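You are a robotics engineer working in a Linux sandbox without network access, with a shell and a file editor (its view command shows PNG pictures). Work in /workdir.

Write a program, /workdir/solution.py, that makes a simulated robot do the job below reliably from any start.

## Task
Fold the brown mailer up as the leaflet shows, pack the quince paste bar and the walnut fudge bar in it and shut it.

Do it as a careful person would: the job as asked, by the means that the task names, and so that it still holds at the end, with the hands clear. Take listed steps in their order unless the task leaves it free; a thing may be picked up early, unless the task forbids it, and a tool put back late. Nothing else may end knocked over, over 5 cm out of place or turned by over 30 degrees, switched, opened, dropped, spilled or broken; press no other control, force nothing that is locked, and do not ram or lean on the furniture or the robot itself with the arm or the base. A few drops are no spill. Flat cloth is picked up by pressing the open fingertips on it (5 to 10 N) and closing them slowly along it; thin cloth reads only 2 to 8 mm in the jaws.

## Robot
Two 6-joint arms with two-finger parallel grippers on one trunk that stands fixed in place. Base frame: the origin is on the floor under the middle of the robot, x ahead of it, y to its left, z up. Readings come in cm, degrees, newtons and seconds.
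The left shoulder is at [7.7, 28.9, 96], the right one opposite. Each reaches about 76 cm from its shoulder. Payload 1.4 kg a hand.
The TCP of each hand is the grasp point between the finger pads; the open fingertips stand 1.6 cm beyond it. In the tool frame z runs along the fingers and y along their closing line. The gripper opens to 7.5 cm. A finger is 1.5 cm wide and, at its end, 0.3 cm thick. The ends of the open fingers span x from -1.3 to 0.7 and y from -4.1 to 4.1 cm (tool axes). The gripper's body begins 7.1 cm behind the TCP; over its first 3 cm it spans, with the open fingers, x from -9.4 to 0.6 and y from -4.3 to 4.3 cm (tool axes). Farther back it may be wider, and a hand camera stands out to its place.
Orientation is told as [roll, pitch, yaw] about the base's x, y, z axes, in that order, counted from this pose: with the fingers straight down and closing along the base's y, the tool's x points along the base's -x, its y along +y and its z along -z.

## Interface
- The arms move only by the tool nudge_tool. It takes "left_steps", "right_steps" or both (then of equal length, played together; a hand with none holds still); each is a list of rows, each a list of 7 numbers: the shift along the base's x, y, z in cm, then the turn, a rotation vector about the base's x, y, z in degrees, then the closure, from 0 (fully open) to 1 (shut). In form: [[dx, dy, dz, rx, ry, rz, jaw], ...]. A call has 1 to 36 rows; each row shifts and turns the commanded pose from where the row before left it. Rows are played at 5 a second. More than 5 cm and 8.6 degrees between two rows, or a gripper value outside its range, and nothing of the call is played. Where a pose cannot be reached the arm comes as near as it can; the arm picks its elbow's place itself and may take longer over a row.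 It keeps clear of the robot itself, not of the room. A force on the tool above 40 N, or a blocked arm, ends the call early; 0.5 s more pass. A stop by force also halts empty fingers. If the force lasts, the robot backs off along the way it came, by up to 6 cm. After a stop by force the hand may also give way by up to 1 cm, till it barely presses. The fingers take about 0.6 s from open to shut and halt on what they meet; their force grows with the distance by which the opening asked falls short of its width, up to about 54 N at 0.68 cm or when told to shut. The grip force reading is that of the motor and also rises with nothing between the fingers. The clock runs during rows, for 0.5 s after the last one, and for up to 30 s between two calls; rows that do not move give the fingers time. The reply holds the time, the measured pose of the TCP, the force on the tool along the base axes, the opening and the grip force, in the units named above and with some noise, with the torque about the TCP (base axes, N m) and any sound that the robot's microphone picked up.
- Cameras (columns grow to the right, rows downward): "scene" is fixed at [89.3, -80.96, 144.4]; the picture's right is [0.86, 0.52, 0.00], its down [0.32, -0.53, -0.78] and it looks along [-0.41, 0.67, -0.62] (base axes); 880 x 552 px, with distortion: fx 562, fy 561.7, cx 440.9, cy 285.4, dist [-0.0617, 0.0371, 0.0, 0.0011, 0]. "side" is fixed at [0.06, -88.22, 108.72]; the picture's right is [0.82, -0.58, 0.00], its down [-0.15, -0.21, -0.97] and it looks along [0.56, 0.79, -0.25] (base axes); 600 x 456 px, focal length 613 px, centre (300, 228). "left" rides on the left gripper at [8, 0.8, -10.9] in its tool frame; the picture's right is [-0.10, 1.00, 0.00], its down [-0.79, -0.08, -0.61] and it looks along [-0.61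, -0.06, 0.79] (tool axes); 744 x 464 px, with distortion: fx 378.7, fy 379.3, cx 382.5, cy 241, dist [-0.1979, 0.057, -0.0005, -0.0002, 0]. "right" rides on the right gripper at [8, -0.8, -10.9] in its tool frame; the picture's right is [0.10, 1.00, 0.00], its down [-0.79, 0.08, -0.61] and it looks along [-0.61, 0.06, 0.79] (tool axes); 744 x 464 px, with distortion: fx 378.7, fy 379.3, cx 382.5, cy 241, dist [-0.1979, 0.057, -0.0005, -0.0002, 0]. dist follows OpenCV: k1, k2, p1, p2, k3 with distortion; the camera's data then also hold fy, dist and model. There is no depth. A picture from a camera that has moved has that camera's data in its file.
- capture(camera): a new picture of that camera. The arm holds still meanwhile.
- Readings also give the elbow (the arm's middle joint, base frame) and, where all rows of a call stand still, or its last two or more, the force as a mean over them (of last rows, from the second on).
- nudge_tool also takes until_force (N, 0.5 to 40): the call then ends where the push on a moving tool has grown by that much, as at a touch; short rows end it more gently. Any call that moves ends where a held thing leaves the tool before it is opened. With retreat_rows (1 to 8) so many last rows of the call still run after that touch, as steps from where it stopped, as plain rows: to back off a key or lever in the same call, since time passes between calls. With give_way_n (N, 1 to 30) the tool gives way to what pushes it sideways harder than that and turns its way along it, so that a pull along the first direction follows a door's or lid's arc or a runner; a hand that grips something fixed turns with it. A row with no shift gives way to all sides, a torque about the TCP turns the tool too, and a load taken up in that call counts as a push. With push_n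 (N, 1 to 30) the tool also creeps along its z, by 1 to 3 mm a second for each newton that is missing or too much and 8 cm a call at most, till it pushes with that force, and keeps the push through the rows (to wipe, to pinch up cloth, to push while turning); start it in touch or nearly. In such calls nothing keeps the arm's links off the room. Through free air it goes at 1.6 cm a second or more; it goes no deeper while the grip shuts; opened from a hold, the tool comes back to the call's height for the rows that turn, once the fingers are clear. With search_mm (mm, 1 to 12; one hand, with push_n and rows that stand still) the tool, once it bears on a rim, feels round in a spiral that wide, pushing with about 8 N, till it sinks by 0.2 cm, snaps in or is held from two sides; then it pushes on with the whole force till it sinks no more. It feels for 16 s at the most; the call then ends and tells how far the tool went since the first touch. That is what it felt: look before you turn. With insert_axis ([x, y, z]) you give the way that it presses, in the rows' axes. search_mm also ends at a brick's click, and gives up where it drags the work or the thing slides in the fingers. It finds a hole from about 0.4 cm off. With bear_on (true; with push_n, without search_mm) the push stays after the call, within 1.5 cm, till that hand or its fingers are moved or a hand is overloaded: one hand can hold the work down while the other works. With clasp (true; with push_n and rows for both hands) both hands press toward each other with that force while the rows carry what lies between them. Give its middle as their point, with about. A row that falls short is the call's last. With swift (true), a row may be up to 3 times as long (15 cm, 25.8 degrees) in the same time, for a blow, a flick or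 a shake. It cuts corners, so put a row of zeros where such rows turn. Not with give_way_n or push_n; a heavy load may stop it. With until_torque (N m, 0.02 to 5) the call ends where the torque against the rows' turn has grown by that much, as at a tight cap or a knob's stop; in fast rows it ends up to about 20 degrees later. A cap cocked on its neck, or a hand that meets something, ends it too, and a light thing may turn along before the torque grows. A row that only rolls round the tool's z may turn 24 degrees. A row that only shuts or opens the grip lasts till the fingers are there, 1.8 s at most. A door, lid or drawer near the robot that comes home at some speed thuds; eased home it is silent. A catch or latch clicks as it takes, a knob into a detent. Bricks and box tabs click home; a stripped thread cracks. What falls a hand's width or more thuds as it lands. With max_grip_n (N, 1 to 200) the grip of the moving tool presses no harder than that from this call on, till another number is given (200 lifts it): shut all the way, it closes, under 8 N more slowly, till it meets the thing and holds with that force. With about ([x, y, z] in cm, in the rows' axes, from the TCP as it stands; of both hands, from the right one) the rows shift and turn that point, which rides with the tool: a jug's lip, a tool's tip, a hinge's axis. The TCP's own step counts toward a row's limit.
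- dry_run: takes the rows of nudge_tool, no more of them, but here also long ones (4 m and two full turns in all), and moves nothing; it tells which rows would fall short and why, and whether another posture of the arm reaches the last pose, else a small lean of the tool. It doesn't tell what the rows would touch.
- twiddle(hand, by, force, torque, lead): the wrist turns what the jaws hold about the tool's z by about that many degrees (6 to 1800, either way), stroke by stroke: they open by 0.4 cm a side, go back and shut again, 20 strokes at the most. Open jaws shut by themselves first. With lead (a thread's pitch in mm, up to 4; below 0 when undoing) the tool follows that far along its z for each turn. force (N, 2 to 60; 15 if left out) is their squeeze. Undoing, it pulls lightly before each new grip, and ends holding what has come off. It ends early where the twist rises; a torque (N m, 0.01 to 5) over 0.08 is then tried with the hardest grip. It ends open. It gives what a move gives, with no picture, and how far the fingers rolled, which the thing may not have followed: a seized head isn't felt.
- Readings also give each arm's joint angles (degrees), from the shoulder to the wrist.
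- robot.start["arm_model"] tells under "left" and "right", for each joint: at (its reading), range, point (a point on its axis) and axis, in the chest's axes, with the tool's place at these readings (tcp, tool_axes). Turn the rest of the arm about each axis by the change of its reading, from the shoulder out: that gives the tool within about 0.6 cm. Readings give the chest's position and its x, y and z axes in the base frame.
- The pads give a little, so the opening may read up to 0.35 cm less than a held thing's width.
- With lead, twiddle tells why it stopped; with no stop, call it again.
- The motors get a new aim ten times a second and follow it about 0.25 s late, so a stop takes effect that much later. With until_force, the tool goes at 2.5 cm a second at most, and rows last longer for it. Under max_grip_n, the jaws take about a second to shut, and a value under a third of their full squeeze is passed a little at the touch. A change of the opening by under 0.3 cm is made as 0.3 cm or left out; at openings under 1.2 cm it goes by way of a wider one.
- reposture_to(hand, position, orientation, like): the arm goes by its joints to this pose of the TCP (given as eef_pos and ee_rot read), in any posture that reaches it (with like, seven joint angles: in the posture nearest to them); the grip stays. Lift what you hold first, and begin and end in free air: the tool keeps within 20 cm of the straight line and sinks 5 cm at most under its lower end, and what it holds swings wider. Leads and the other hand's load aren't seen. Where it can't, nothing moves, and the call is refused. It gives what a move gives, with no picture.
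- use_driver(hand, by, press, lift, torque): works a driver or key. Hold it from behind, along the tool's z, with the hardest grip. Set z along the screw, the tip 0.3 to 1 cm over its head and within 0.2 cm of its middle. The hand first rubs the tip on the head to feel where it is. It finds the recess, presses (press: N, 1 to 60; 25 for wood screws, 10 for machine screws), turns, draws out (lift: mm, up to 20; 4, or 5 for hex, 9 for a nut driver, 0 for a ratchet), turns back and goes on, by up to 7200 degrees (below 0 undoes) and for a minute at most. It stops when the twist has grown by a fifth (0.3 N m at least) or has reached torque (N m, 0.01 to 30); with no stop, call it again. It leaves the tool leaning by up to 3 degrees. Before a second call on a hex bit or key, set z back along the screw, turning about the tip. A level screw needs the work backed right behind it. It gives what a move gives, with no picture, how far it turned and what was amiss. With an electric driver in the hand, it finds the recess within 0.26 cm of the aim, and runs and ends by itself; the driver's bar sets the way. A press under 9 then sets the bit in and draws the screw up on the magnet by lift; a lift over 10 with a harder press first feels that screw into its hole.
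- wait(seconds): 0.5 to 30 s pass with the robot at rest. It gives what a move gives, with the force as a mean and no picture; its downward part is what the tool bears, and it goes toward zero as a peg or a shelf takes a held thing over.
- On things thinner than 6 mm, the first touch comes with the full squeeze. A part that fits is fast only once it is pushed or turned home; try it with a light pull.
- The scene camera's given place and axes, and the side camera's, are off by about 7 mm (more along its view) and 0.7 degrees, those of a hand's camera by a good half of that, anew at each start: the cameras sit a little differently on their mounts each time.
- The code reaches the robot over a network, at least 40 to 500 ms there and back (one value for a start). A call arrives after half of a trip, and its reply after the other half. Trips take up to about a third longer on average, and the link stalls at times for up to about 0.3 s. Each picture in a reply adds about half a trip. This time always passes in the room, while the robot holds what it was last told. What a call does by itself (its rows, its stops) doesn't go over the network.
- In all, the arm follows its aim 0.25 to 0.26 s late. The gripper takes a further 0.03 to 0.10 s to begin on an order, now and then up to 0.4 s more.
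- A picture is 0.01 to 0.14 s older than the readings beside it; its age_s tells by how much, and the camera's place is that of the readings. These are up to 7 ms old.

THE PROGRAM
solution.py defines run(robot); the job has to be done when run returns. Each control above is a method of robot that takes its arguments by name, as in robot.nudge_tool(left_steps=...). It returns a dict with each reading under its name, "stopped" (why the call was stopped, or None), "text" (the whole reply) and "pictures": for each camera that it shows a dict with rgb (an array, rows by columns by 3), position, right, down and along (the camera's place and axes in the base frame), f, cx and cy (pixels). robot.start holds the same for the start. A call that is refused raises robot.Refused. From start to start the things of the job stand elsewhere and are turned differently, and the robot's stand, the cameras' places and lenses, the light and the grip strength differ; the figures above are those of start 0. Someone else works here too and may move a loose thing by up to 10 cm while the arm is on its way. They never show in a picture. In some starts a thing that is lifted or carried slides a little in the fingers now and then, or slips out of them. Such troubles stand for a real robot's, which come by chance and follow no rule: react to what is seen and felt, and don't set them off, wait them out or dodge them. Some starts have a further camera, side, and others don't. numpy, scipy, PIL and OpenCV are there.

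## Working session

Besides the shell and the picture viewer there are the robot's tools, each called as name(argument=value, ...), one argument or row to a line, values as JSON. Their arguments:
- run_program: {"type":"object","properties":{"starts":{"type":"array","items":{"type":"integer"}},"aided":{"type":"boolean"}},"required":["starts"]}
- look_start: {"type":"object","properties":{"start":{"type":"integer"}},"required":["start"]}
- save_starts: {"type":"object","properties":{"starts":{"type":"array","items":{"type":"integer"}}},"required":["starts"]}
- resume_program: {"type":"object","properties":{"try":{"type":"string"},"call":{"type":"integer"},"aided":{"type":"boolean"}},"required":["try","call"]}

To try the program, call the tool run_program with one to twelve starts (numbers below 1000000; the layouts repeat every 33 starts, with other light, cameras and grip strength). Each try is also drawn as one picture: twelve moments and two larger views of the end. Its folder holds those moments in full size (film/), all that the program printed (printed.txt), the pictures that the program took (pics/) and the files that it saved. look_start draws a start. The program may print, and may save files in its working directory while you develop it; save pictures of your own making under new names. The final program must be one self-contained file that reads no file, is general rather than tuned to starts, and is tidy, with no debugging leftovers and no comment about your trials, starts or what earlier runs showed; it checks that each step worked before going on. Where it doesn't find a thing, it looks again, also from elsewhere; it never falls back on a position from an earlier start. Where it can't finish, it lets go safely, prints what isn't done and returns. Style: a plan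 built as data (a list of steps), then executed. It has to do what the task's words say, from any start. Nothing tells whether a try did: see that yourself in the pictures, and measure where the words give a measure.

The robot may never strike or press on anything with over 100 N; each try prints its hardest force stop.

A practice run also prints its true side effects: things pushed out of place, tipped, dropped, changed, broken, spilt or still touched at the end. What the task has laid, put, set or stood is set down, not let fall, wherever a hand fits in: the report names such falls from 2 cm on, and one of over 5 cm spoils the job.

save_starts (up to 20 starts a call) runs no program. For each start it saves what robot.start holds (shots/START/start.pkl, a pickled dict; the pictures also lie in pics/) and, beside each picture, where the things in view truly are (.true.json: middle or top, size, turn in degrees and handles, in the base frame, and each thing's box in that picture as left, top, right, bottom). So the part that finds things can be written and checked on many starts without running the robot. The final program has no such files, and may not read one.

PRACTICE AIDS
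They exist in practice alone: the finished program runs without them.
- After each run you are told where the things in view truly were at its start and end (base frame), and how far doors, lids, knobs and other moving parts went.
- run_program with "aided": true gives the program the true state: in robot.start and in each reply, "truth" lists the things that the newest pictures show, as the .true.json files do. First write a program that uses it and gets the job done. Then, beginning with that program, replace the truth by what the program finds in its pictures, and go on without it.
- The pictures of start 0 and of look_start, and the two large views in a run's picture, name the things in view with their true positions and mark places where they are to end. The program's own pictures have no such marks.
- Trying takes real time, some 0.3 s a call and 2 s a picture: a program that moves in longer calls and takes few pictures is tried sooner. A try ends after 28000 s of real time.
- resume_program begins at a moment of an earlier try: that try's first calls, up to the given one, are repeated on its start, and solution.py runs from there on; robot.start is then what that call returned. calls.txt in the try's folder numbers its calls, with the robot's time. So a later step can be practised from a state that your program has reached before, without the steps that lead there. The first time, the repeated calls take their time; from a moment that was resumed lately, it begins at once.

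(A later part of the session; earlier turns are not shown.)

run_program(
  starts=[148,149,150,152,153,154,155,157,158,159,161,162],
  aided=true,
)

```text
start 148: the program ran to its end; ended at 1288 s after 541 calls; force stops 0; side effects: none; picture: runs/090_start148/film.png
truly, at the start (base frame, cm): brown mailer middle [36.1, 1.1, 74.1], turned -87.0 degrees; quince paste bar middle [44.4, 39.8, 74.9], turned -162.0 degrees; brown mailer inside top [36.5, 1.2, 74.3], turned -87.0 degrees; walnut fudge bar middle [49.6, -37.0, 74.8], turned 20.0 degrees; brown mailer left front ear middle [26.9, 12.1, 74.1], turned to -0.0 degrees (shut 90.0, open 0.0); brown mailer left outer wall middle [35.4, 13.5, 74.1], turned to -0.0 degrees (shut 90.0, open 0.0); brown mailer left wall top middle [35.2, 16.9, 74.1], turned to 0.0 degrees (shut 90.0, open 0.0); brown mailer left inner wall middle [35.0, 20.2, 74.1], turned to 0.0 degrees (shut 90.0, open 0.0); brown mailer right front ear middle [28.2, -10.9, 74.1], turned to -0.0 degrees (shut 90.0, open 0.0); brown mailer front wall middle [27.4, 0.6, 74.1], turned to 0.0 degrees (shut 90.0, open 0.0); brown mailer left back ear middle [44.0, 13.1, 74.1], turned to 0.0 degrees (shut 90.0, open 0.0); brown mailer right wall top middle [37.1, -14.6, 74.1], turned to 0.0 degrees (shut 90.0, open 0.0); brown mailer right outer wall middle [36.8, -11.2, 74.1], turned to -0.0 degrees (shut 90.0, open 0.0); brown mailer right inner wall middle [37.3, -17.9, 74.1], turned to 0.0 degrees (shut 90.0, open 0.0); brown mailer back wall middle [44.8, 1.7, 74.1], turned to -0.0 degrees (shut 90.0, open 0.0); brown mailer right back ear middle [45.3, -9.8, 74.1], turned to 0.0 degrees (shut 90.0, open 0.0)
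truly, at the end (base frame, cm): brown mailer middle [40.0, -0.2, 74.1], turned -87.0 degrees; quince paste bar middle [40.7, -0.1, 75.2], turned 92.0 degrees; brown mailer inside top [40.4, -0.2, 74.3], turned -87.0 degrees; walnut fudge bar middle [40.2, -0.3, 77.0], turned 92.0 degrees; brown mailer left wall top middle [39.6, 8.8, 80.2], turned to 93.3 degrees (shut 90.0, open 0.0); brown mailer right wall top middle [40.4, -9.2, 80.2], turned to 92.9 degrees (shut 90.0, open 0.0); brown mailer left front ear middle [36.4, 8.6, 77.1], turned to 89.5 degrees (shut 90.0, open 0.0); brown mailer right front ear middle [37.2, -9.4, 77.1], turned to 89.5 degrees (shut 90.0, open 0.0); brown mailer left outer wall middle [39.6, 9.1, 77.2], turned to 89.6 degrees (shut 90.0, open 0.0); brown mailer left lid wing middle [39.7, 8.0, 77.8], turned to 89.0 degrees (shut 90.0, open 0.0); brown mailer left inner wall middle [39.6, 8.4, 77.2], turned to 86.0 degrees (shut 90.0, open 0.0); brown mailer right outer wall middle [40.4, -9.6, 77.2], turned to 89.6 degrees (shut 90.0, open 0.0); brown mailer right lid wing middle [40.5, -8.5, 77.8], turned to 89.0 degrees (shut 90.0, open 0.0); brown mailer right inner wall middle [40.4, -8.9, 77.2], turned to 86.5 degrees (shut 90.0, open 0.0); brown mailer left back ear middle [42.7, 8.9, 77.0], turned to 89.5 degrees (shut 90.0, open 0.0); brown mailer right back ear middle [43.5, -9.1, 77.0], turned to 89.5 degrees (shut 90.0, open 0.0)
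truly, parts that move: brown mailer left front ear turns from 90 (shut) to 0 (open) degrees: -0 at the start, -25.6 to 155 on the way, 89.5 at the end; brown mailer left outer wall turns from 90 (shut) to 0 (open) degrees: -0 at the start, -0.3 to 90.4 on the way, 89.6 at the end; brown mailer left wall top turns from 90 (shut) to 0 (open) degrees: 0 at the start, 0 to 99.4 on the way, 93.3 at the end; brown mailer left inner wall turns from 90 (shut) to 0 (open) degrees: 0 at the start, -0.1 to 106.8 on the way, 86 at the end; brown mailer right front ear turns from 90 (shut) to 0 (open) degrees: -0 at the start, -25.6 to 156 on the way, 89.5 at the end; brown mailer front wall turns from 90 (shut) to 0 (open) degrees: 0 at the start, 0 to 147.3 on the way, 89.3 at the end; brown mailer left back ear turns from 90 (shut) to 0 (open) degrees: 0 at the start, -27.8 to 149.1 on the way, 89.5 at the end; brown mailer right wall top turns from 90 (shut) to 0 (open) degrees: 0 at the start, 0 to 98.2 on the way, 92.9 at the end
pack the walnut fudge bar: the walnut fudge bar is not in the jaws
The mailer is folded, packed and shut.
END 18.1 call 541 t1286 cpu38 pics 125 M(40.0,-0.2,74.1 y-87 t0) err(-0.2 -0.2 -0.7) lid=84/92 Ltop=90/93 Lin=90/86 Rtop=90/93
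tries 7.2 13.2

start 149: the program ran to its end; ended at 1072 s after 546 calls; force stops 0; side effects: none; picture: runs/090_start149/film.png
truly, at the start (base frame, cm): brown mailer middle [39.5, -4.8, 74.1], turned -78.0 degrees; quince paste bar middle [54.4, 33.3, 74.9], turned 165.0 degrees; brown mailer inside top [39.9, -4.7, 74.3], turned -78.0 degrees; walnut fudge bar middle [57.6, -26.3, 74.8], turned -170.0 degrees; brown mailer left inner wall middle [35.4, 13.9, 74.1], turned to 0.0 degrees (shut 90.0, open 0.0); brown mailer left wall top middle [36.1, 10.6, 74.1], turned to 0.0 degrees (shut 90.0, open 0.0); neck gasket middle [32.6, -66.0, 74.3], turned -90.0 degrees; brown mailer left outer wall middle [36.9, 7.3, 74.1], turned to -0.0 degrees (shut 90.0, open 0.0); brown mailer left front ear middle [28.7, 4.6, 74.1], turned to -0.0 degrees (shut 90.0, open 0.0); riser tube middle [52.6, -66.0, 83.6], turned -90.0 degrees; level sleeve middle [52.6, -60.0, 77.5], turned -90.0 degrees; brown mailer left back ear middle [45.4, 8.3, 74.1], turned to 0.0 degrees (shut 90.0, open 0.0); neck collar middle [32.6, -75.0, 74.4], turned -90.0 degrees; brown mailer front wall middle [31.0, -6.6, 74.1], turned to 0.0 degrees (shut 90.0, open 0.0); draining block middle [52.6, -66.0, 75.9], turned -90.0 degrees; gas charger middle [52.6, -71.5, 77.8], turned -90.0 degrees
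truly, at the end (base frame, cm): brown mailer middle [39.3, 0.4, 74.1], turned -92.0 degrees; quince paste bar middle [39.8, 0.5, 75.2], turned 87.0 degrees; brown mailer inside top [39.7, 0.4, 74.3], turned -92.0 degrees; walnut fudge bar middle [39.4, 0.2, 77.0], turned -91.0 degrees; brown mailer right wall top middle [38.9, -8.6, 80.2], turned to 93.1 degrees (shut 90.0, open 0.0); brown mailer left wall top middle [39.7, 9.5, 80.2], turned to 93.5 degrees (shut 90.0, open 0.0); brown mailer right front ear middle [35.7, -8.4, 77.1], turned to 89.5 degrees (shut 90.0, open 0.0); brown mailer right outer wall middle [38.9, -8.9, 77.2], turned to 89.6 degrees (shut 90.0, open 0.0); brown mailer right lid wing middle [39.0, -7.7, 77.8], turned to 90.8 degrees (shut 90.0, open 0.0); brown mailer left front ear middle [36.5, 9.6, 77.1], turned to 89.5 degrees (shut 90.0, open 0.0); brown mailer right inner wall middle [38.9, -8.2, 77.2], turned to 86.2 degrees (shut 90.0, open 0.0); brown mailer left outer wall middle [39.7, 9.8, 77.2], turned to 89.6 degrees (shut 90.0, open 0.0); brown mailer left lid wing middle [39.7, 8.7, 77.8], turned to 89.0 degrees (shut 90.0, open 0.0); brown mailer right back ear middle [42.0, -8.7, 77.0], turned to 89.5 degrees (shut 90.0, open 0.0); brown mailer left inner wall middle [39.6, 9.1, 77.2], turned to 85.8 degrees (shut 90.0, open 0.0); brown mailer left back ear middle [42.7, 9.3, 77.0], turned to 89.5 degrees (shut 90.0, open 0.0)
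truly, parts that move: brown mailer left inner wall turns from 90 (shut) to 0 (open) degrees: 0 at the start, 0 to 109.4 on the way, 85.8 at the end; brown mailer left wall top turns from 90 (shut) to 0 (open) degrees: 0 at the start, 0 to 99.4 on the way, 93.5 at the end; brown mailer left outer wall turns from 90 (shut) to 0 (open) degrees: -0 at the start, -0 to 90.4 on the way, 89.6 at the end; brown mailer left front ear turns from 90 (shut) to 0 (open) degrees: -0 at the start, -27.9 to 152.9 on the way, 89.5 at the end; brown mailer left back ear turns from 90 (shut) to 0 (open) degrees: 0 at the start, -18.8 to 148.6 on the way, 89.5 at the end; brown mailer front wall turns from 90 (shut) to 0 (open) degrees: 0 at the start, 0 to 148.6 on the way, 89.2 at the end; brown mailer right front ear turns from 90 (shut) to 0 (open) degrees: -0 at the start, -27.9 to 154.2 on the way, 89.5 at the end; brown mailer right wall top turns from 90 (shut) to 0 (open) degrees: 0 at the start, -1.3 to 98.8 on the way, 93.1 at the end
pack the quince paste bar: the quince paste bar is not in the jaws
The mailer is folded, packed and shut.
END 18.1 call 546 t1071 cpu38 pics 122 M(39.3,0.4,74.1 y-92 t0) err(0.6 0.3 -0.1) Ltop=90/94 Lin=90/86 Rtop=90/93 Rin=90/86
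tries 3.2 7.2 12.2

start 150: the program ran to its end; ended at 1244 s after 616 calls; force stops 0; side effects: none; picture: runs/090_start150/film.png
truly, at the start (base frame, cm): brown mailer middle [39.4, 13.3, 74.1], turned -140.0 degrees; quince paste bar middle [38.1, 36.1, 74.9], turned -143.0 degrees; brown mailer inside top [39.7, 13.0, 74.3], turned -140.0 degrees; walnut fudge bar middle [40.4, -25.3, 74.8], turned 44.0 degrees; brown mailer right inner wall middle [24.7, 1.1, 74.1], turned to 0.0 degrees (shut 90.0, open 0.0); brown mailer right wall top middle [27.3, 3.2, 74.1], turned to 0.0 degrees (shut 90.0, open 0.0); brown mailer right back ear middle [36.1, -0.6, 74.1], turned to 0.0 degrees (shut 90.0, open 0.0); brown mailer right outer wall middle [29.9, 5.4, 74.1], turned to -0.0 degrees (shut 90.0, open 0.0); brown mailer right lid wing middle [42.5, -6.7, 74.1], turned to 0.0 degrees (shut 90.0, open 0.0); brown mailer right front ear middle [25.1, 12.5, 74.1], turned to -0.0 degrees (shut 90.0, open 0.0); brown mailer back wall middle [45.0, 6.6, 74.1], turned to -0.0 degrees (shut 90.0, open 0.0); brown mailer lid middle [50.5, 0.0, 74.1], turned to -0.0 degrees (shut 90.0, open 0.0); brown mailer front wall middle [33.9, 20.0, 74.1], turned to 0.0 degrees (shut 90.0, open 0.0); brown mailer tuck flap middle [55.7, -6.3, 74.1], turned to -0.0 degrees (shut 90.0, open 0.0); brown mailer left back ear middle [53.7, 14.0, 74.1], turned to 0.0 degrees (shut 90.0, open 0.0); brown mailer left lid wing middle [58.5, 6.6, 74.1], turned to 0.0 degrees (shut 90.0, open 0.0)
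truly, at the end (base frame, cm): brown mailer middle [39.7, 0.6, 74.1], turned -87.0 degrees; quince paste bar middle [40.2, 0.5, 75.2], turned 93.0 degrees; brown mailer inside top [40.1, 0.6, 74.3], turned -87.0 degrees; walnut fudge bar middle [39.2, 1.0, 77.0], turned 93.0 degrees; brown mailer left wall top middle [39.2, 9.6, 80.2], turned to 93.1 degrees (shut 90.0, open 0.0); brown mailer right wall top middle [40.1, -8.4, 80.2], turned to 93.3 degrees (shut 90.0, open 0.0); brown mailer left front ear middle [36.0, 9.4, 77.1], turned to 89.5 degrees (shut 90.0, open 0.0); brown mailer right front ear middle [36.9, -8.6, 77.1], turned to 89.5 degrees (shut 90.0, open 0.0); brown mailer left outer wall middle [39.2, 9.9, 77.2], turned to 89.6 degrees (shut 90.0, open 0.0); brown mailer left lid wing middle [39.4, 8.7, 77.8], turned to 90.8 degrees (shut 90.0, open 0.0); brown mailer left inner wall middle [39.2, 9.2, 77.2], turned to 86.3 degrees (shut 90.0, open 0.0); brown mailer right outer wall middle [40.1, -8.8, 77.2], turned to 89.6 degrees (shut 90.0, open 0.0); brown mailer right lid wing middle [40.2, -7.6, 77.8], turned to 89.0 degrees (shut 90.0, open 0.0); brown mailer right inner wall middle [40.1, -8.0, 77.2], turned to 86.1 degrees (shut 90.0, open 0.0); brown mailer left back ear middle [42.3, 9.7, 77.0], turned to 89.5 degrees (shut 90.0, open 0.0); brown mailer right back ear middle [43.2, -8.3, 77.0], turned to 89.5 degrees (shut 90.0, open 0.0)
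truly, parts that move: brown mailer right inner wall turns from 90 (shut) to 0 (open) degrees: 0 at the start, 0 to 105.9 on the way, 86.1 at the end; brown mailer right wall top turns from 90 (shut) to 0 (open) degrees: 0 at the start, -1.3 to 99.2 on the way, 93.3 at the end; brown mailer right back ear turns from 90 (shut) to 0 (open) degrees: 0 at the start, -28.7 to 146.5 on the way, 89.5 at the end; brown mailer right outer wall turns from 90 (shut) to 0 (open) degrees: -0 at the start, -0 to 90.4 on the way, 89.6 at the end; brown mailer right lid wing turns from 90 (shut) to 0 (open) degrees: 0 at the start, -0.5 to 150 on the way, 89 at the end; brown mailer right front ear turns from 90 (shut) to 0 (open) degrees: -0 at the start, -29.6 to 154 on the way, 89.5 at the end; brown mailer back wall turns from 90 (shut) to 0 (open) degrees: -0 at the start, -0 to 148.5 on the way, 91 at the end; brown mailer lid turns from 90 (shut) to 0 (open) degrees: -0 at the start, -20.1 to 91.5 on the way, 91.5 at the end
clear the quince paste bar out of the way: the quince paste bar is not where it was seen
clear the quince paste bar out of the way: the quince paste bar is not to be seen
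clear the quince paste bar out of the way: the quince paste bar is not to be seen
clear the quince paste bar out of the way: the quince paste bar is not to be seen
The mailer is folded, packed and shut.
END 18.1 call 616 t1243 cpu45 pics 170 M(39.7,0.6,74.1 y-87 t0) err(0.1 -0.3 -0.3) Ltop=90/93 Lin=90/86 Rtop=89/93 Rin=90/86
tries 1.2 1.3 1.4 1.5 7.2

start 152: the program ran to its end; ended at 1037 s after 535 calls; force stops 1, the hardest at 40 N; side effects: none; picture: runs/090_start152/film.png
truly, at the start (base frame, cm): brown mailer middle [44.4, -11.8, 74.1], turned -80.0 degrees; quince paste bar middle [57.6, 23.2, 74.9], turned -168.0 degrees; brown mailer inside top [44.8, -11.7, 74.3], turned -80.0 degrees; walnut fudge bar middle [43.7, -44.4, 74.8], turned 152.0 degrees; brown mailer right front ear middle [38.1, -24.6, 74.1], turned to -0.0 degrees (shut 90.0, open 0.0); brown mailer right outer wall middle [46.6, -24.0, 74.1], turned to -0.0 degrees (shut 90.0, open 0.0); brown mailer right wall top middle [47.2, -27.3, 74.1], turned to 0.0 degrees (shut 90.0, open 0.0); brown mailer right inner wall middle [47.8, -30.6, 74.1], turned to 0.0 degrees (shut 90.0, open 0.0); brown mailer front wall middle [35.9, -13.3, 74.1], turned to 0.0 degrees (shut 90.0, open 0.0); brown mailer right back ear middle [54.9, -21.5, 74.1], turned to 0.0 degrees (shut 90.0, open 0.0); brown mailer back wall middle [53.0, -10.2, 74.1], turned to -0.0 degrees (shut 90.0, open 0.0); brown mailer left front ear middle [33.9, -2.0, 74.1], turned to -0.0 degrees (shut 90.0, open 0.0); brown mailer right lid wing middle [63.3, -18.9, 74.1], turned to 0.0 degrees (shut 90.0, open 0.0); brown mailer left outer wall middle [42.2, 0.4, 74.1], turned to -0.0 degrees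 (shut 90.0, open 0.0); brown mailer lid middle [61.4, -8.7, 74.1], turned to -0.0 degrees (shut 90.0, open 0.0); brown mailer left wall top middle [41.6, 3.8, 74.1], turned to 0.0 degrees (shut 90.0, open 0.0)
truly, at the end (base frame, cm): brown mailer middle [40.2, 0.1, 74.1], turned -88.0 degrees; quince paste bar middle [41.0, 0.0, 75.2], turned 92.0 degrees; brown mailer inside top [40.6, 0.1, 74.3], turned -88.0 degrees; walnut fudge bar middle [41.0, 0.0, 77.0], turned -88.0 degrees; brown mailer left wall top middle [39.9, 9.1, 80.2], turned to 92.9 degrees (shut 90.0, open 0.0); brown mailer right wall top middle [40.6, -8.9, 80.2], turned to 92.8 degrees (shut 90.0, open 0.0); brown mailer left front ear middle [36.7, 8.9, 77.1], turned to 89.5 degrees (shut 90.0, open 0.0); brown mailer right front ear middle [37.4, -9.1, 77.1], turned to 89.5 degrees (shut 90.0, open 0.0); brown mailer left outer wall middle [39.8, 9.4, 77.2], turned to 89.6 degrees (shut 90.0, open 0.0); brown mailer left lid wing middle [40.0, 8.3, 77.8], turned to 89.0 degrees (shut 90.0, open 0.0); brown mailer left inner wall middle [39.9, 8.7, 77.2], turned to 86.4 degrees (shut 90.0, open 0.0); brown mailer right outer wall middle [40.6, -9.3, 77.2], turned to 89.6 degrees (shut 90.0, open 0.0); brown mailer right lid wing middle [40.7, -8.1, 77.8], turned to 91.8 degrees (shut 90.0, open 0.0); brown mailer right inner wall middle [40.6, -8.6, 77.2], turned to 86.5 degrees (shut 90.0, open 0.0); brown mailer left back ear middle [43.0, 9.2, 77.0], turned to 89.5 degrees (shut 90.0, open 0.0); brown mailer right back ear middle [43.7, -8.8, 77.0], turned to 89.5 degrees (shut 90.0, open 0.0)
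truly, parts that move: brown mailer right front ear turns from 90 (shut) to 0 (open) degrees: -0 at the start, -23.9 to 151.8 on the way, 89.5 at the end; brown mailer right outer wall turns from 90 (shut) to 0 (open) degrees: -0 at the start, -0 to 90.5 on the way, 89.6 at the end; brown mailer right wall top turns from 90 (shut) to 0 (open) degrees: 0 at the start, -1.6 to 98.1 on the way, 92.8 at the end; brown mailer right inner wall turns from 90 (shut) to 0 (open) degrees: 0 at the start, 0 to 108 on the way, 86.5 at the end; brown mailer front wall turns from 90 (shut) to 0 (open) degrees: 0 at the start, -0.1 to 146.7 on the way, 89.3 at the end; brown mailer right back ear turns from 90 (shut) to 0 (open) degrees: 0 at the start, -21.4 to 151.7 on the way, 89.5 at the end; brown mailer back wall turns from 90 (shut) to 0 (open) degrees: -0 at the start, -0.1 to 145.5 on the way, 90.9 at the end; brown mailer left front ear turns from 90 (shut) to 0 (open) degrees: -0 at the start, -23.9 to 156.4 on the way, 89.5 at the end
lay the blank crosswise: the move was cut short (stopped in row 8 (left hand): the force on the tool passed its limit at 40 N (the readings are from after the stop); the commanded pose is now the measured one)
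The mailer is folded, packed and shut.
END 18.1 call 535 t1036 cpu37 pics 121 M(40.2,0.1,74.1 y-88 t0) err(-0.1 -0.4 0.2) Ltop=90/93 Lin=90/86 Rtop=89/93
tries 3.2 3.3 7.2

start 153: the program ran to its end; ended at 1196 s after 521 calls; force stops 0; side effects: none; picture: runs/090_start153/film.png
truly, at the start (base frame, cm): brown mailer middle [44.3, -10.6, 74.1], turned 165.0 degrees; quince paste bar middle [34.5, 28.1, 74.9], turned -61.0 degrees; brown mailer inside top [44.2, -11.0, 74.3], turned 165.0 degrees; walnut fudge bar middle [41.3, -46.0, 74.8], turned -61.0 degrees; brown mailer right front ear middle [35.4, 0.6, 74.1], turned to -0.0 degrees (shut 90.0, open 0.0); brown mailer right wall top middle [29.1, -6.5, 74.1], turned to -0.0 degrees (shut 90.0, open 0.0); brown mailer right inner wall middle [25.9, -5.7, 74.1], turned to 0.0 degrees (shut 90.0, open 0.0); brown mailer right outer wall middle [32.4, -7.4, 74.1], turned to -0.0 degrees (shut 90.0, open 0.0); brown mailer front wall middle [46.6, -2.2, 74.1], turned to 0.0 degrees (shut 90.0, open 0.0); neck gasket middle [32.6, -81.0, 74.3], turned -90.0 degrees; brown mailer right back ear middle [31.0, -15.9, 74.1], turned to 0.0 degrees (shut 90.0, open 0.0); brown mailer tuck flap middle [37.8, -35.2, 74.1], turned to -0.0 degrees (shut 90.0, open 0.0); level sleeve middle [52.6, -75.0, 77.5], turned -90.0 degrees; brown mailer left front ear middle [57.6, -5.3, 74.1], turned to -0.0 degrees (shut 90.0, open 0.0); riser tube middle [52.6, -81.0, 83.6], turned -90.0 degrees; brown mailer back wall middle [42.1, -19.0, 74.1], turned to -0.0 degrees (shut 90.0, open 0.0)
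truly, at the end (base frame, cm): brown mailer middle [39.4, -0.9, 74.1], turned -87.0 degrees; quince paste bar middle [40.1, -1.2, 75.2], turned -88.0 degrees; walnut fudge bar middle [39.9, -0.8, 77.0], turned 92.0 degrees; brown mailer left wall top middle [38.8, 8.1, 80.2], turned to 92.9 degrees (shut 90.0, open 0.0); brown mailer right wall top middle [39.9, -9.9, 80.2], turned to 92.9 degrees (shut 90.0, open 0.0); brown mailer left front ear middle [35.7, 7.9, 77.1], turned to 89.5 degrees (shut 90.0, open 0.0); brown mailer right front ear middle [36.7, -10.1, 77.1], turned to 89.5 degrees (shut 90.0, open 0.0); brown mailer left outer wall middle [38.8, 8.4, 77.2], turned to 89.6 degrees (shut 90.0, open 0.0); brown mailer left lid wing middle [39.0, 7.3, 77.8], turned to 89.0 degrees (shut 90.0, open 0.0); brown mailer left inner wall middle [38.9, 7.7, 77.2], turned to 86.4 degrees (shut 90.0, open 0.0); brown mailer right outer wall middle [39.9, -10.2, 77.2], turned to 89.6 degrees (shut 90.0, open 0.0); brown mailer right lid wing middle [39.9, -9.1, 77.8], turned to 89.3 degrees (shut 90.0, open 0.0); brown mailer right inner wall middle [39.9, -9.5, 77.2], turned to 86.5 degrees (shut 90.0, open 0.0); brown mailer left back ear middle [41.9, 8.3, 77.0], turned to 89.5 degrees (shut 90.0, open 0.0); brown mailer right back ear middle [43.0, -9.7, 77.0], turned to 89.5 degrees (shut 90.0, open 0.0); brown mailer lid middle [39.4, -0.9, 80.0], turned to 91.5 degrees (shut 90.0, open 0.0)
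truly, parts that move: brown mailer right front ear turns from 90 (shut) to 0 (open) degrees: -0 at the start, -26.6 to 153.9 on the way, 89.5 at the end; brown mailer right wall top turns from 90 (shut) to 0 (open) degrees: -0 at the start, -1.3 to 98.9 on the way, 92.9 at the end; brown mailer right inner wall turns from 90 (shut) to 0 (open) degrees: 0 at the start, 0 to 108.4 on the way, 86.5 at the end; brown mailer right outer wall turns from 90 (shut) to 0 (open) degrees: -0 at the start, -0 to 90.4 on the way, 89.6 at the end; brown mailer front wall turns from 90 (shut) to 0 (open) degrees: 0 at the start, 0 to 147.6 on the way, 89.4 at the end; brown mailer right back ear turns from 90 (shut) to 0 (open) degrees: 0 at the start, -44.3 to 150.7 on the way, 89.5 at the end; brown mailer tuck flap turns from 90 (shut) to 0 (open) degrees: -0 at the start, -0 to 118.5 on the way, 88.1 at the end; brown mailer left front ear turns from 90 (shut) to 0 (open) degrees: -0 at the start, -26.6 to 155.9 on the way, 89.5 at the end
Not done: shut the lid
END 18.3 call 521 t1194 cpu37 pics 115 M(39.4,-0.9,74.1 y-87 t0) err(0.1 0.4 0.5) lid=84/92 Ltop=89/93 Lin=90/86 Rtop=89/93
tries 7.2 18.2 18.3

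start 154: the program ran to its end; ended at 1027 s after 524 calls; force stops 0; side effects: none; picture: runs/090_start154/film.png
truly, at the start (base frame, cm): brown mailer middle [42.1, -17.7, 74.1], turned 6.0 degrees; quince paste bar middle [35.1, 20.1, 74.9], turned -131.0 degrees; brown mailer inside top [42.0, -17.3, 74.3], turned 6.0 degrees; walnut fudge bar middle [43.0, -50.0, 74.8], turned -104.0 degrees; brown mailer left lid wing middle [30.0, -1.5, 74.1], turned to 0.0 degrees (shut 90.0, open 0.0); brown mailer left back ear middle [29.8, -10.3, 74.1], turned to 0.0 degrees (shut 90.0, open 0.0); brown mailer lid middle [40.4, -0.5, 74.1], turned to -0.0 degrees (shut 90.0, open 0.0); brown mailer tuck flap middle [39.6, 7.6, 74.1], turned to -0.0 degrees (shut 90.0, open 0.0); brown mailer back wall middle [41.2, -9.0, 74.1], turned to -0.0 degrees (shut 90.0, open 0.0); brown mailer left outer wall middle [29.7, -18.9, 74.1], turned to -0.0 degrees (shut 90.0, open 0.0); brown mailer left wall top middle [26.4, -19.2, 74.1], turned to -0.0 degrees (shut 90.0, open 0.0); brown mailer left front ear middle [31.5, -27.3, 74.1], turned to -0.0 degrees (shut 90.0, open 0.0); brown mailer left inner wall middle [23.1, -19.6, 74.1], turned to -0.0 degrees (shut 90.0, open 0.0); brown mailer front wall middle [42.9, -26.3, 74.1], turned to 0.0 degrees (shut 90.0, open 0.0); brown mailer right lid wing middle [50.8, 0.5, 74.1], turned to 0.0 degrees (shut 90.0, open 0.0); brown mailer right back ear middle [52.7, -8.1, 74.1], turned to 0.0 degrees (shut 90.0, open 0.0)
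truly, at the end (base frame, cm): brown mailer middle [39.2, -0.2, 74.1], turned -88.0 degrees; quince paste bar middle [39.4, 0.0, 75.2], turned 94.0 degrees; brown mailer inside top [39.6, -0.2, 74.3], turned -88.0 degrees; walnut fudge bar middle [39.8, -0.3, 77.0], turned 92.0 degrees; brown mailer left wall top middle [38.9, 8.8, 80.2], turned to 93.1 degrees (shut 90.0, open 0.0); brown mailer right wall top middle [39.6, -9.2, 80.2], turned to 92.9 degrees (shut 90.0, open 0.0); brown mailer left front ear middle [35.7, 8.7, 77.1], turned to 89.5 degrees (shut 90.0, open 0.0); brown mailer right front ear middle [36.4, -9.3, 77.1], turned to 89.5 degrees (shut 90.0, open 0.0); brown mailer left outer wall middle [38.9, 9.2, 77.2], turned to 89.6 degrees (shut 90.0, open 0.0); brown mailer left lid wing middle [39.0, 8.0, 77.8], turned to 89.2 degrees (shut 90.0, open 0.0); brown mailer right outer wall middle [39.6, -9.5, 77.2], turned to 89.6 degrees (shut 90.0, open 0.0); brown mailer right lid wing middle [39.7, -8.4, 77.8], turned to 89.0 degrees (shut 90.0, open 0.0); brown mailer left inner wall middle [38.9, 8.4, 77.2], turned to 86.2 degrees (shut 90.0, open 0.0); brown mailer right inner wall middle [39.6, -8.8, 77.2], turned to 86.4 degrees (shut 90.0, open 0.0); brown mailer left back ear middle [42.0, 8.9, 77.0], turned to 89.5 degrees (shut 90.0, open 0.0); brown mailer right back ear middle [42.7, -9.1, 77.0], turned to 89.5 degrees (shut 90.0, open 0.0)
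truly, parts that move: brown mailer left lid wing turns from 90 (shut) to 0 (open) degrees: 0 at the start, -1.4 to 151.9 on the way, 89.2 at the end; brown mailer left back ear turns from 90 (shut) to 0 (open) degrees: 0 at the start, -31.9 to 147.4 on the way, 89.5 at the end; brown mailer lid turns from 90 (shut) to 0 (open) degrees: -0 at the start, -18.8 to 91.5 on the way, 91.5 at the end; brown mailer tuck flap turns from 90 (shut) to 0 (open) degrees: -0 at the start, -0 to 124.1 on the way, 88.1 at the end; brown mailer back wall turns from 90 (shut) to 0 (open) degrees: -0 at the start, -0 to 149.3 on the way, 90.9 at the end; brown mailer left outer wall turns from 90 (shut) to 0 (open) degrees: -0 at the start, -0 to 90.4 on the way, 89.6 at the end; brown mailer left wall top turns from 90 (shut) to 0 (open) degrees: -0 at the start, -0 to 99.4 on the way, 93.1 at the end; brown mailer left front ear turns from 90 (shut) to 0 (open) degrees: -0 at the start, -19.2 to 151.6 on the way, 89.5 at the end
pack the walnut fudge bar: the walnut fudge bar is not where it was seen
The mailer is folded, packed and shut.
END 18.1 call 524 t1026 cpu36 pics 120 M(39.2,-0.2,74.1 y-88 t0) err(0.3 -0.1 0.1) Ltop=90/93 Lin=90/86 Rtop=89/93 Rin=90/86
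tries 7.2 13.2

start 155: the program ran to its end; ended at 1069 s after 511 calls; force stops 0; side effects: none; picture: runs/090_start155/film.png
truly, at the start (base frame, cm): brown mailer middle [45.1, -1.4, 74.1], turned -159.0 degrees; quince paste bar middle [36.0, 18.9, 74.9], turned 92.0 degrees; brown mailer inside top [45.3, -1.8, 74.3], turned -159.0 degrees; walnut fudge bar middle [45.2, -35.8, 74.8], turned -97.0 degrees; brown mailer right front ear middle [31.3, 2.4, 74.1], turned to -0.0 degrees (shut 90.0, open 0.0); brown mailer front wall middle [42.0, 6.7, 74.1], turned to 0.0 degrees (shut 90.0, open 0.0); brown mailer right outer wall middle [33.6, -5.9, 74.1], turned to -0.0 degrees (shut 90.0, open 0.0); brown mailer right wall top middle [30.4, -7.1, 74.1], turned to -0.0 degrees (shut 90.0, open 0.0); brown mailer right inner wall middle [27.3, -8.3, 74.1], turned to -0.0 degrees (shut 90.0, open 0.0); brown mailer left front ear middle [52.8, 10.7, 74.1], turned to -0.0 degrees (shut 90.0, open 0.0); brown mailer right back ear middle [37.5, -13.6, 74.1], turned to 0.0 degrees (shut 90.0, open 0.0); brown mailer back wall middle [48.3, -9.5, 74.1], turned to -0.0 degrees (shut 90.0, open 0.0); brown mailer left outer wall middle [56.7, 3.1, 74.1], turned to -0.0 degrees (shut 90.0, open 0.0); brown mailer left wall top middle [59.9, 4.3, 74.1], turned to 0.0 degrees (shut 90.0, open 0.0); brown mailer left back ear middle [58.9, -5.2, 74.1], turned to 0.0 degrees (shut 90.0, open 0.0); brown mailer left inner wall middle [63.0, 5.5, 74.1], turned to 0.0 degrees (shut 90.0, open 0.0)
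truly, at the end (base frame, cm): brown mailer middle [38.8, -0.1, 74.1], turned -93.0 degrees; quince paste bar middle [39.2, -0.3, 75.2], turned 87.0 degrees; brown mailer inside top [39.2, -0.1, 74.3], turned -93.0 degrees; walnut fudge bar middle [38.6, 0.0, 77.0], turned 88.0 degrees; brown mailer right wall top middle [38.4, -9.1, 80.2], turned to 92.9 degrees (shut 90.0, open 0.0); brown mailer left wall top middle [39.3, 9.0, 80.2], turned to 93.1 degrees (shut 90.0, open 0.0); brown mailer right front ear middle [35.2, -8.9, 77.1], turned to 89.5 degrees (shut 90.0, open 0.0); brown mailer left front ear middle [36.1, 9.1, 77.1], turned to 89.5 degrees (shut 90.0, open 0.0); brown mailer right outer wall middle [38.3, -9.4, 77.2], turned to 89.6 degrees (shut 90.0, open 0.0); brown mailer right lid wing middle [38.5, -8.3, 77.8], turned to 89.0 degrees (shut 90.0, open 0.0); brown mailer right inner wall middle [38.4, -8.7, 77.2], turned to 86.4 degrees (shut 90.0, open 0.0); brown mailer left outer wall middle [39.3, 9.3, 77.2], turned to 89.6 degrees (shut 90.0, open 0.0); brown mailer left lid wing middle [39.3, 8.2, 77.8], turned to 89.0 degrees (shut 90.0, open 0.0); brown mailer left inner wall middle [39.2, 8.6, 77.2], turned to 86.3 degrees (shut 90.0, open 0.0); brown mailer right back ear middle [41.5, -9.2, 77.0], turned to 89.5 degrees (shut 90.0, open 0.0); brown mailer left back ear middle [42.4, 8.8, 77.0], turned to 89.5 degrees (shut 90.0, open 0.0)
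truly, parts that move: brown mailer right front ear turns from 90 (shut) to 0 (open) degrees: -0 at the start, -37.1 to 154.8 on the way, 89.5 at the end; brown mailer front wall turns from 90 (shut) to 0 (open) degrees: 0 at the start, 0 to 150.9 on the way, 89.3 at the end; brown mailer right outer wall turns from 90 (shut) to 0 (open) degrees: -0 at the start, -0 to 90.5 on the way, 89.6 at the end; brown mailer right wall top turns from 90 (shut) to 0 (open) degrees: -0 at the start, -1.4 to 98.5 on the way, 92.9 at the end; brown mailer right inner wall turns from 90 (shut) to 0 (open) degrees: -0 at the start, -0 to 104.8 on the way, 86.4 at the end; brown mailer left front ear turns from 90 (shut) to 0 (open) degrees: -0 at the start, -37.1 to 158.3 on the way, 89.5 at the end; brown mailer right back ear turns from 90 (shut) to 0 (open) degrees: 0 at the start, -28.3 to 147.5 on the way, 89.5 at the end; brown mailer back wall turns from 90 (shut) to 0 (open) degrees: -0 at the start, -0 to 148.4 on the way, 90.9 at the end
The mailer is folded, packed and shut.
END 18.1 call 511 t1068 cpu35 pics 111 M(38.8,-0.1,74.1 y-93 t0) err(0.5 -0.1 -0.1) Ltop=90/93 Lin=90/86 Rtop=89/93 Rin=89/86
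tries 7.2

start 157: the program ran to its end; ended at 1090 s after 507 calls; force stops 0; side effects: none; picture: runs/090_start157/film.png
truly, at the start (base frame, cm): brown mailer middle [32.4, 3.7, 74.1], turned -105.0 degrees; quince paste bar middle [38.8, 32.6, 74.9], turned -51.0 degrees; brown mailer inside top [32.8, 3.6, 74.3], turned -105.0 degrees; walnut fudge bar middle [50.3, -23.6, 74.8], turned 35.0 degrees; brown mailer left wall top middle [36.5, 18.9, 74.1], turned to 0.0 degrees (shut 90.0, open 0.0); brown mailer left inner wall middle [37.3, 22.1, 74.1], turned to 0.0 degrees (shut 90.0, open 0.0); brown mailer left outer wall middle [35.6, 15.7, 74.1], turned to -0.0 degrees (shut 90.0, open 0.0); brown mailer left front ear middle [27.1, 17.0, 74.1], turned to -0.0 degrees (shut 90.0, open 0.0); brown mailer left back ear middle [43.6, 12.6, 74.1], turned to 0.0 degrees (shut 90.0, open 0.0); level sleeve middle [47.6, -65.0, 77.5], turned -90.0 degrees; riser tube middle [47.6, -71.0, 83.6], turned -90.0 degrees; brown mailer front wall middle [24.0, 5.9, 74.1], turned to 0.0 degrees (shut 90.0, open 0.0); brown mailer back wall middle [40.8, 1.4, 74.1], turned to -0.0 degrees (shut 90.0, open 0.0); brown mailer left lid wing middle [51.8, 9.3, 74.1], turned to 0.0 degrees (shut 90.0, open 0.0); neck gasket middle [27.6, -71.0, 74.3], turned -90.0 degrees; draining block middle [47.6, -71.0, 75.9], turned -90.0 degrees
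truly, at the end (base frame, cm): brown mailer middle [38.4, 0.8, 74.1], turned -89.0 degrees; quince paste bar middle [39.2, 1.1, 75.2], turned -90.0 degrees; brown mailer inside top [38.8, 0.8, 74.3], turned -89.0 degrees; walnut fudge bar middle [38.3, 0.9, 77.0], turned 91.0 degrees; brown mailer left wall top middle [38.2, 9.8, 80.2], turned to 93.0 degrees (shut 90.0, open 0.0); brown mailer right wall top middle [38.6, -8.3, 80.2], turned to 92.8 degrees (shut 90.0, open 0.0); brown mailer left front ear middle [35.0, 9.7, 77.1], turned to 89.5 degrees (shut 90.0, open 0.0); brown mailer right front ear middle [35.4, -8.3, 77.1], turned to 89.5 degrees (shut 90.0, open 0.0); brown mailer left outer wall middle [38.2, 10.1, 77.2], turned to 89.6 degrees (shut 90.0, open 0.0); brown mailer left lid wing middle [38.3, 9.0, 77.8], turned to 89.0 degrees (shut 90.0, open 0.0); brown mailer right outer wall middle [38.6, -8.6, 77.2], turned to 89.6 degrees (shut 90.0, open 0.0); brown mailer left inner wall middle [38.2, 9.4, 77.2], turned to 86.3 degrees (shut 90.0, open 0.0); brown mailer right lid wing middle [38.7, -7.5, 77.8], turned to 89.3 degrees (shut 90.0, open 0.0); brown mailer right inner wall middle [38.6, -7.9, 77.2], turned to 86.5 degrees (shut 90.0, open 0.0); brown mailer left back ear middle [41.3, 9.8, 77.0], turned to 89.5 degrees (shut 90.0, open 0.0); brown mailer right back ear middle [41.7, -8.2, 77.0], turned to 89.5 degrees (shut 90.0, open 0.0)
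truly, parts that move: brown mailer left wall top turns from 90 (shut) to 0 (open) degrees: 0 at the start, 0 to 99.5 on the way, 93 at the end; brown mailer left inner wall turns from 90 (shut) to 0 (open) degrees: 0 at the start, 0 to 109.1 on the way, 86.3 at the end; brown mailer left outer wall turns from 90 (shut) to 0 (open) degrees: -0 at the start, -0.1 to 90.4 on the way, 89.6 at the end; brown mailer left front ear turns from 90 (shut) to 0 (open) degrees: -0 at the start, -17.7 to 152.4 on the way, 89.5 at the end; brown mailer left back ear turns from 90 (shut) to 0 (open) degrees: 0 at the start, -47.8 to 149.9 on the way, 89.5 at the end; brown mailer front wall turns from 90 (shut) to 0 (open) degrees: 0 at the start, 0 to 144.4 on the way, 89.3 at the end; brown mailer back wall turns from 90 (shut) to 0 (open) degrees: -0 at the start, -0 to 153.5 on the way, 91 at the end; brown mailer left lid wing turns from 90 (shut) to 0 (open) degrees: 0 at the start, 0 to 152.2 on the way, 89 at the end
The mailer is folded, packed and shut.
END 18.1 call 507 t1089 cpu34 pics 108 M(38.4,0.8,74.1 y-89 t0) err(0.4 0.1 0.5) Ltop=89/93 Lin=90/86 Rtop=89/93
tries 7.2

start 158: the program ran to its end; ended at 1105 s after 496 calls; force stops 0; side effects: none; picture: runs/090_start158/film.png
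truly, at the start (base frame, cm): brown mailer middle [36.6, -11.2, 74.1], turned -50.0 degrees; quince paste bar middle [36.6, 18.4, 74.9], turned -18.0 degrees; brown mailer inside top [36.9, -11.0, 74.3], turned -50.0 degrees; walnut fudge bar middle [42.4, -42.9, 74.8], turned 162.0 degrees; brown mailer right front ear middle [37.5, -25.5, 74.1], turned to -0.0 degrees (shut 90.0, open 0.0); brown mailer right outer wall middle [44.6, -20.7, 74.1], turned to -0.0 degrees (shut 90.0, open 0.0); brown mailer front wall middle [30.0, -16.8, 74.1], turned to 0.0 degrees (shut 90.0, open 0.0); brown mailer left inner wall middle [24.2, 3.4, 74.1], turned to 0.0 degrees (shut 90.0, open 0.0); brown mailer left wall top middle [26.4, 0.8, 74.1], turned to 0.0 degrees (shut 90.0, open 0.0); brown mailer right wall top middle [46.8, -23.2, 74.1], turned to 0.0 degrees (shut 90.0, open 0.0); brown mailer left outer wall middle [28.6, -1.8, 74.1], turned to -0.0 degrees (shut 90.0, open 0.0); brown mailer right inner wall middle [49.0, -25.8, 74.1], turned to 0.0 degrees (shut 90.0, open 0.0); brown mailer left back ear middle [35.7, 3.1, 74.1], turned to 0.0 degrees (shut 90.0, open 0.0); brown mailer left front ear middle [22.6, -8.0, 74.1], turned to -0.0 degrees (shut 90.0, open 0.0); brown mailer right back ear middle [50.6, -14.4, 74.1], turned to 0.0 degrees (shut 90.0, open 0.0); brown mailer left lid wing middle [43.0, 8.0, 74.1], turned to 0.0 degrees (shut 90.0, open 0.0)
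truly, at the end (base frame, cm): brown mailer middle [38.4, -0.7, 74.1], turned -86.0 degrees; quince paste bar middle [39.0, -0.9, 75.2], turned -87.0 degrees; brown mailer inside top [38.8, -0.7, 74.3], turned -86.0 degrees; walnut fudge bar middle [38.3, -1.0, 77.0], turned -86.0 degrees; brown mailer left wall top middle [37.9, 8.3, 80.2], turned to 93.1 degrees (shut 90.0, open 0.0); brown mailer right wall top middle [39.0, -9.7, 80.2], turned to 92.8 degrees (shut 90.0, open 0.0); brown mailer right front ear middle [35.8, -9.9, 77.1], turned to 89.5 degrees (shut 90.0, open 0.0); brown mailer left outer wall middle [37.8, 8.6, 77.2], turned to 89.6 degrees (shut 90.0, open 0.0); brown mailer left lid wing middle [38.0, 7.5, 77.8], turned to 89.0 degrees (shut 90.0, open 0.0); brown mailer left inner wall middle [37.9, 7.9, 77.2], turned to 86.2 degrees (shut 90.0, open 0.0); brown mailer right outer wall middle [39.0, -10.0, 77.2], turned to 89.6 degrees (shut 90.0, open 0.0); brown mailer right lid wing middle [39.0, -8.9, 77.8], turned to 89.0 degrees (shut 90.0, open 0.0); brown mailer right inner wall middle [39.0, -9.3, 77.2], turned to 86.5 degrees (shut 90.0, open 0.0); brown mailer left back ear middle [40.9, 8.5, 77.0], turned to 89.5 degrees (shut 90.0, open 0.0); brown mailer right back ear middle [42.1, -9.5, 77.0], turned to 89.5 degrees (shut 90.0, open 0.0); brown mailer lid middle [38.5, -0.7, 80.0], turned to 91.3 degrees (shut 90.0, open 0.0)
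truly, parts that move: brown mailer right front ear turns from 90 (shut) to 0 (open) degrees: -0 at the start, -23.7 to 156.3 on the way, 89.5 at the end; brown mailer right outer wall turns from 90 (shut) to 0 (open) degrees: -0 at the start, -0 to 90.4 on the way, 89.6 at the end; brown mailer front wall turns from 90 (shut) to 0 (open) degrees: 0 at the start, 0 to 146.6 on the way, 89.3 at the end; brown mailer left inner wall turns from 90 (shut) to 0 (open) degrees: 0 at the start, 0 to 105.3 on the way, 86.2 at the end; brown mailer left wall top turns from 90 (shut) to 0 (open) degrees: 0 at the start, -1.3 to 99.4 on the way, 93.1 at the end; brown mailer right wall top turns from 90 (shut) to 0 (open) degrees: 0 at the start, -1.5 to 97.8 on the way, 92.8 at the end; brown mailer left outer wall turns from 90 (shut) to 0 (open) degrees: -0 at the start, -0.3 to 90.4 on the way, 89.6 at the end; brown mailer right inner wall turns from 90 (shut) to 0 (open) degrees: 0 at the start, 0 to 110.2 on the way, 86.5 at the end
The mailer is folded, packed and shut.
END 18.1 call 496 t1103 cpu33 pics 106 M(38.4,-0.7,74.1 y-86 t0) err(0.3 0.2 -0.1) lid=86/91 Ltop=90/93 Lin=90/86 Rtop=89/93
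tries 7.2

start 159: the program ran to its end; ended at 1059 s after 534 calls; force stops 0; side effects: none; picture: runs/090_start159/film.png
truly, at the start (base frame, cm): brown mailer middle [53.0, -10.8, 74.1], turned 51.0 degrees; quince paste bar middle [45.3, 20.6, 74.9], turned -72.0 degrees; brown mailer inside top [52.6, -10.5, 74.3], turned 51.0 degrees; walnut fudge bar middle [49.8, -38.0, 74.8], turned -87.0 degrees; brown mailer left inner wall middle [41.0, -25.6, 74.1], turned to 0.0 degrees (shut 90.0, open 0.0); brown mailer left wall top middle [43.1, -23.1, 74.1], turned to 0.0 degrees (shut 90.0, open 0.0); brown mailer left outer wall middle [45.2, -20.4, 74.1], turned to -0.0 degrees (shut 90.0, open 0.0); brown mailer left back ear middle [39.1, -14.3, 74.1], turned to 0.0 degrees (shut 90.0, open 0.0); brown mailer left front ear middle [52.4, -25.1, 74.1], turned to -0.0 degrees (shut 90.0, open 0.0); brown mailer left lid wing middle [32.9, -8.0, 74.1], turned to 0.0 degrees (shut 90.0, open 0.0); brown mailer back wall middle [46.2, -5.3, 74.1], turned to -0.0 degrees (shut 90.0, open 0.0); brown mailer front wall middle [59.7, -16.2, 74.1], turned to 0.0 degrees (shut 90.0, open 0.0); brown mailer lid middle [39.5, 0.1, 74.1], turned to -0.0 degrees (shut 90.0, open 0.0); brown mailer tuck flap middle [33.1, 5.2, 74.1], turned to -0.0 degrees (shut 90.0, open 0.0); brown mailer right outer wall middle [60.7, -1.1, 74.1], turned to -0.0 degrees (shut 90.0, open 0.0); brown mailer right back ear middle [53.5, 3.6, 74.1], turned to 0.0 degrees (shut 90.0, open 0.0)
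truly, at the end (base frame, cm): brown mailer middle [38.4, -0.3, 74.1], turned -87.0 degrees; quince paste bar middle [38.6, 0.0, 75.2], turned -89.0 degrees; brown mailer inside top [38.8, -0.3, 74.3], turned -87.0 degrees; walnut fudge bar middle [38.1, -0.3, 77.0], turned 93.0 degrees; brown mailer left wall top middle [37.9, 8.7, 80.2], turned to 93.0 degrees (shut 90.0, open 0.0); brown mailer right wall top middle [38.8, -9.4, 80.2], turned to 93.3 degrees (shut 90.0, open 0.0); brown mailer left front ear middle [34.7, 8.5, 77.1], turned to 89.5 degrees (shut 90.0, open 0.0); brown mailer right front ear middle [35.7, -9.5, 77.1], turned to 89.5 degrees (shut 90.0, open 0.0); brown mailer left outer wall middle [37.8, 9.0, 77.2], turned to 89.6 degrees (shut 90.0, open 0.0); brown mailer left lid wing middle [38.0, 7.9, 77.8], turned to 89.0 degrees (shut 90.0, open 0.0); brown mailer left inner wall middle [37.9, 8.3, 77.2], turned to 86.3 degrees (shut 90.0, open 0.0); brown mailer right outer wall middle [38.9, -9.7, 77.2], turned to 89.6 degrees (shut 90.0, open 0.0); brown mailer right lid wing middle [38.9, -8.6, 77.8], turned to 89.0 degrees (shut 90.0, open 0.0); brown mailer right inner wall middle [38.8, -9.0, 77.2], turned to 86.0 degrees (shut 90.0, open 0.0); brown mailer left back ear middle [41.0, 8.8, 77.0], turned to 89.5 degrees (shut 90.0, open 0.0); brown mailer right back ear middle [41.9, -9.2, 77.0], turned to 89.5 degrees (shut 90.0, open 0.0)
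truly, parts that move: brown mailer left inner wall turns from 90 (shut) to 0 (open) degrees: 0 at the start, 0 to 106.3 on the way, 86.3 at the end; brown mailer left wall top turns from 90 (shut) to 0 (open) degrees: 0 at the start, 0 to 99.5 on the way, 93 at the end; brown mailer left outer wall turns from 90 (shut) to 0 (open) degrees: -0 at the start, -0.4 to 90.4 on the way, 89.6 at the end; brown mailer left back ear turns from 90 (shut) to 0 (open) degrees: 0 at the start, -51.2 to 154.1 on the way, 89.5 at the end; brown mailer left front ear turns from 90 (shut) to 0 (open) degrees: -0 at the start, -18.4 to 155.9 on the way, 89.5 at the end; brown mailer left lid wing turns from 90 (shut) to 0 (open) degrees: 0 at the start, -0.3 to 153 on the way, 89 at the end; brown mailer back wall turns from 90 (shut) to 0 (open) degrees: -0 at the start, -0 to 154.1 on the way, 90.9 at the end; brown mailer front wall turns from 90 (shut) to 0 (open) degrees: 0 at the start, 0 to 144.6 on the way, 89.3 at the end
lay the blank crosswise: the right hand has strayed from its way
The mailer is folded, packed and shut.
END 18.1 call 534 t1059 cpu35 pics 111 M(38.4,-0.3,74.1 y-87 t0) err(0.3 0.0 0.2) Ltop=90/93 Lin=90/86 Rtop=89/93 Rin=90/86
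tries 3.2 7.2

start 161: the program ran to its end; ended at 1064 s after 504 calls; force stops 0; side effects: none; picture: runs/090_start161/film.png
truly, at the start (base frame, cm): brown mailer middle [47.4, 4.2, 74.1], turned -55.0 degrees; quince paste bar middle [50.2, 30.8, 74.9], turned -150.0 degrees; brown mailer inside top [47.8, 4.5, 74.3], turned -55.0 degrees; walnut fudge bar middle [59.7, -31.3, 74.8], turned 145.0 degrees; neck gasket middle [37.6, -66.0, 74.3], turned -90.0 degrees; riser tube middle [57.6, -66.0, 83.6], turned -90.0 degrees; level sleeve middle [57.6, -60.0, 77.5], turned -90.0 degrees; neck collar middle [37.6, -75.0, 74.4], turned -90.0 degrees; draining block middle [57.6, -66.0, 75.9], turned -90.0 degrees; gas charger middle [57.6, -71.5, 77.8], turned -90.0 degrees; brown mailer left inner wall middle [36.5, 20.0, 74.1], turned to 0.0 degrees (shut 90.0, open 0.0); brown mailer left wall top middle [38.4, 17.2, 74.1], turned to 0.0 degrees (shut 90.0, open 0.0); siphon bottle middle [52.6, -88.0, 83.2], turned -90.0 degrees; brown mailer left back ear middle [47.9, 18.6, 74.1], turned to 0.0 degrees (shut 90.0, open 0.0); brown mailer left lid wing middle [55.7, 22.7, 74.1], turned to 0.0 degrees (shut 90.0, open 0.0)
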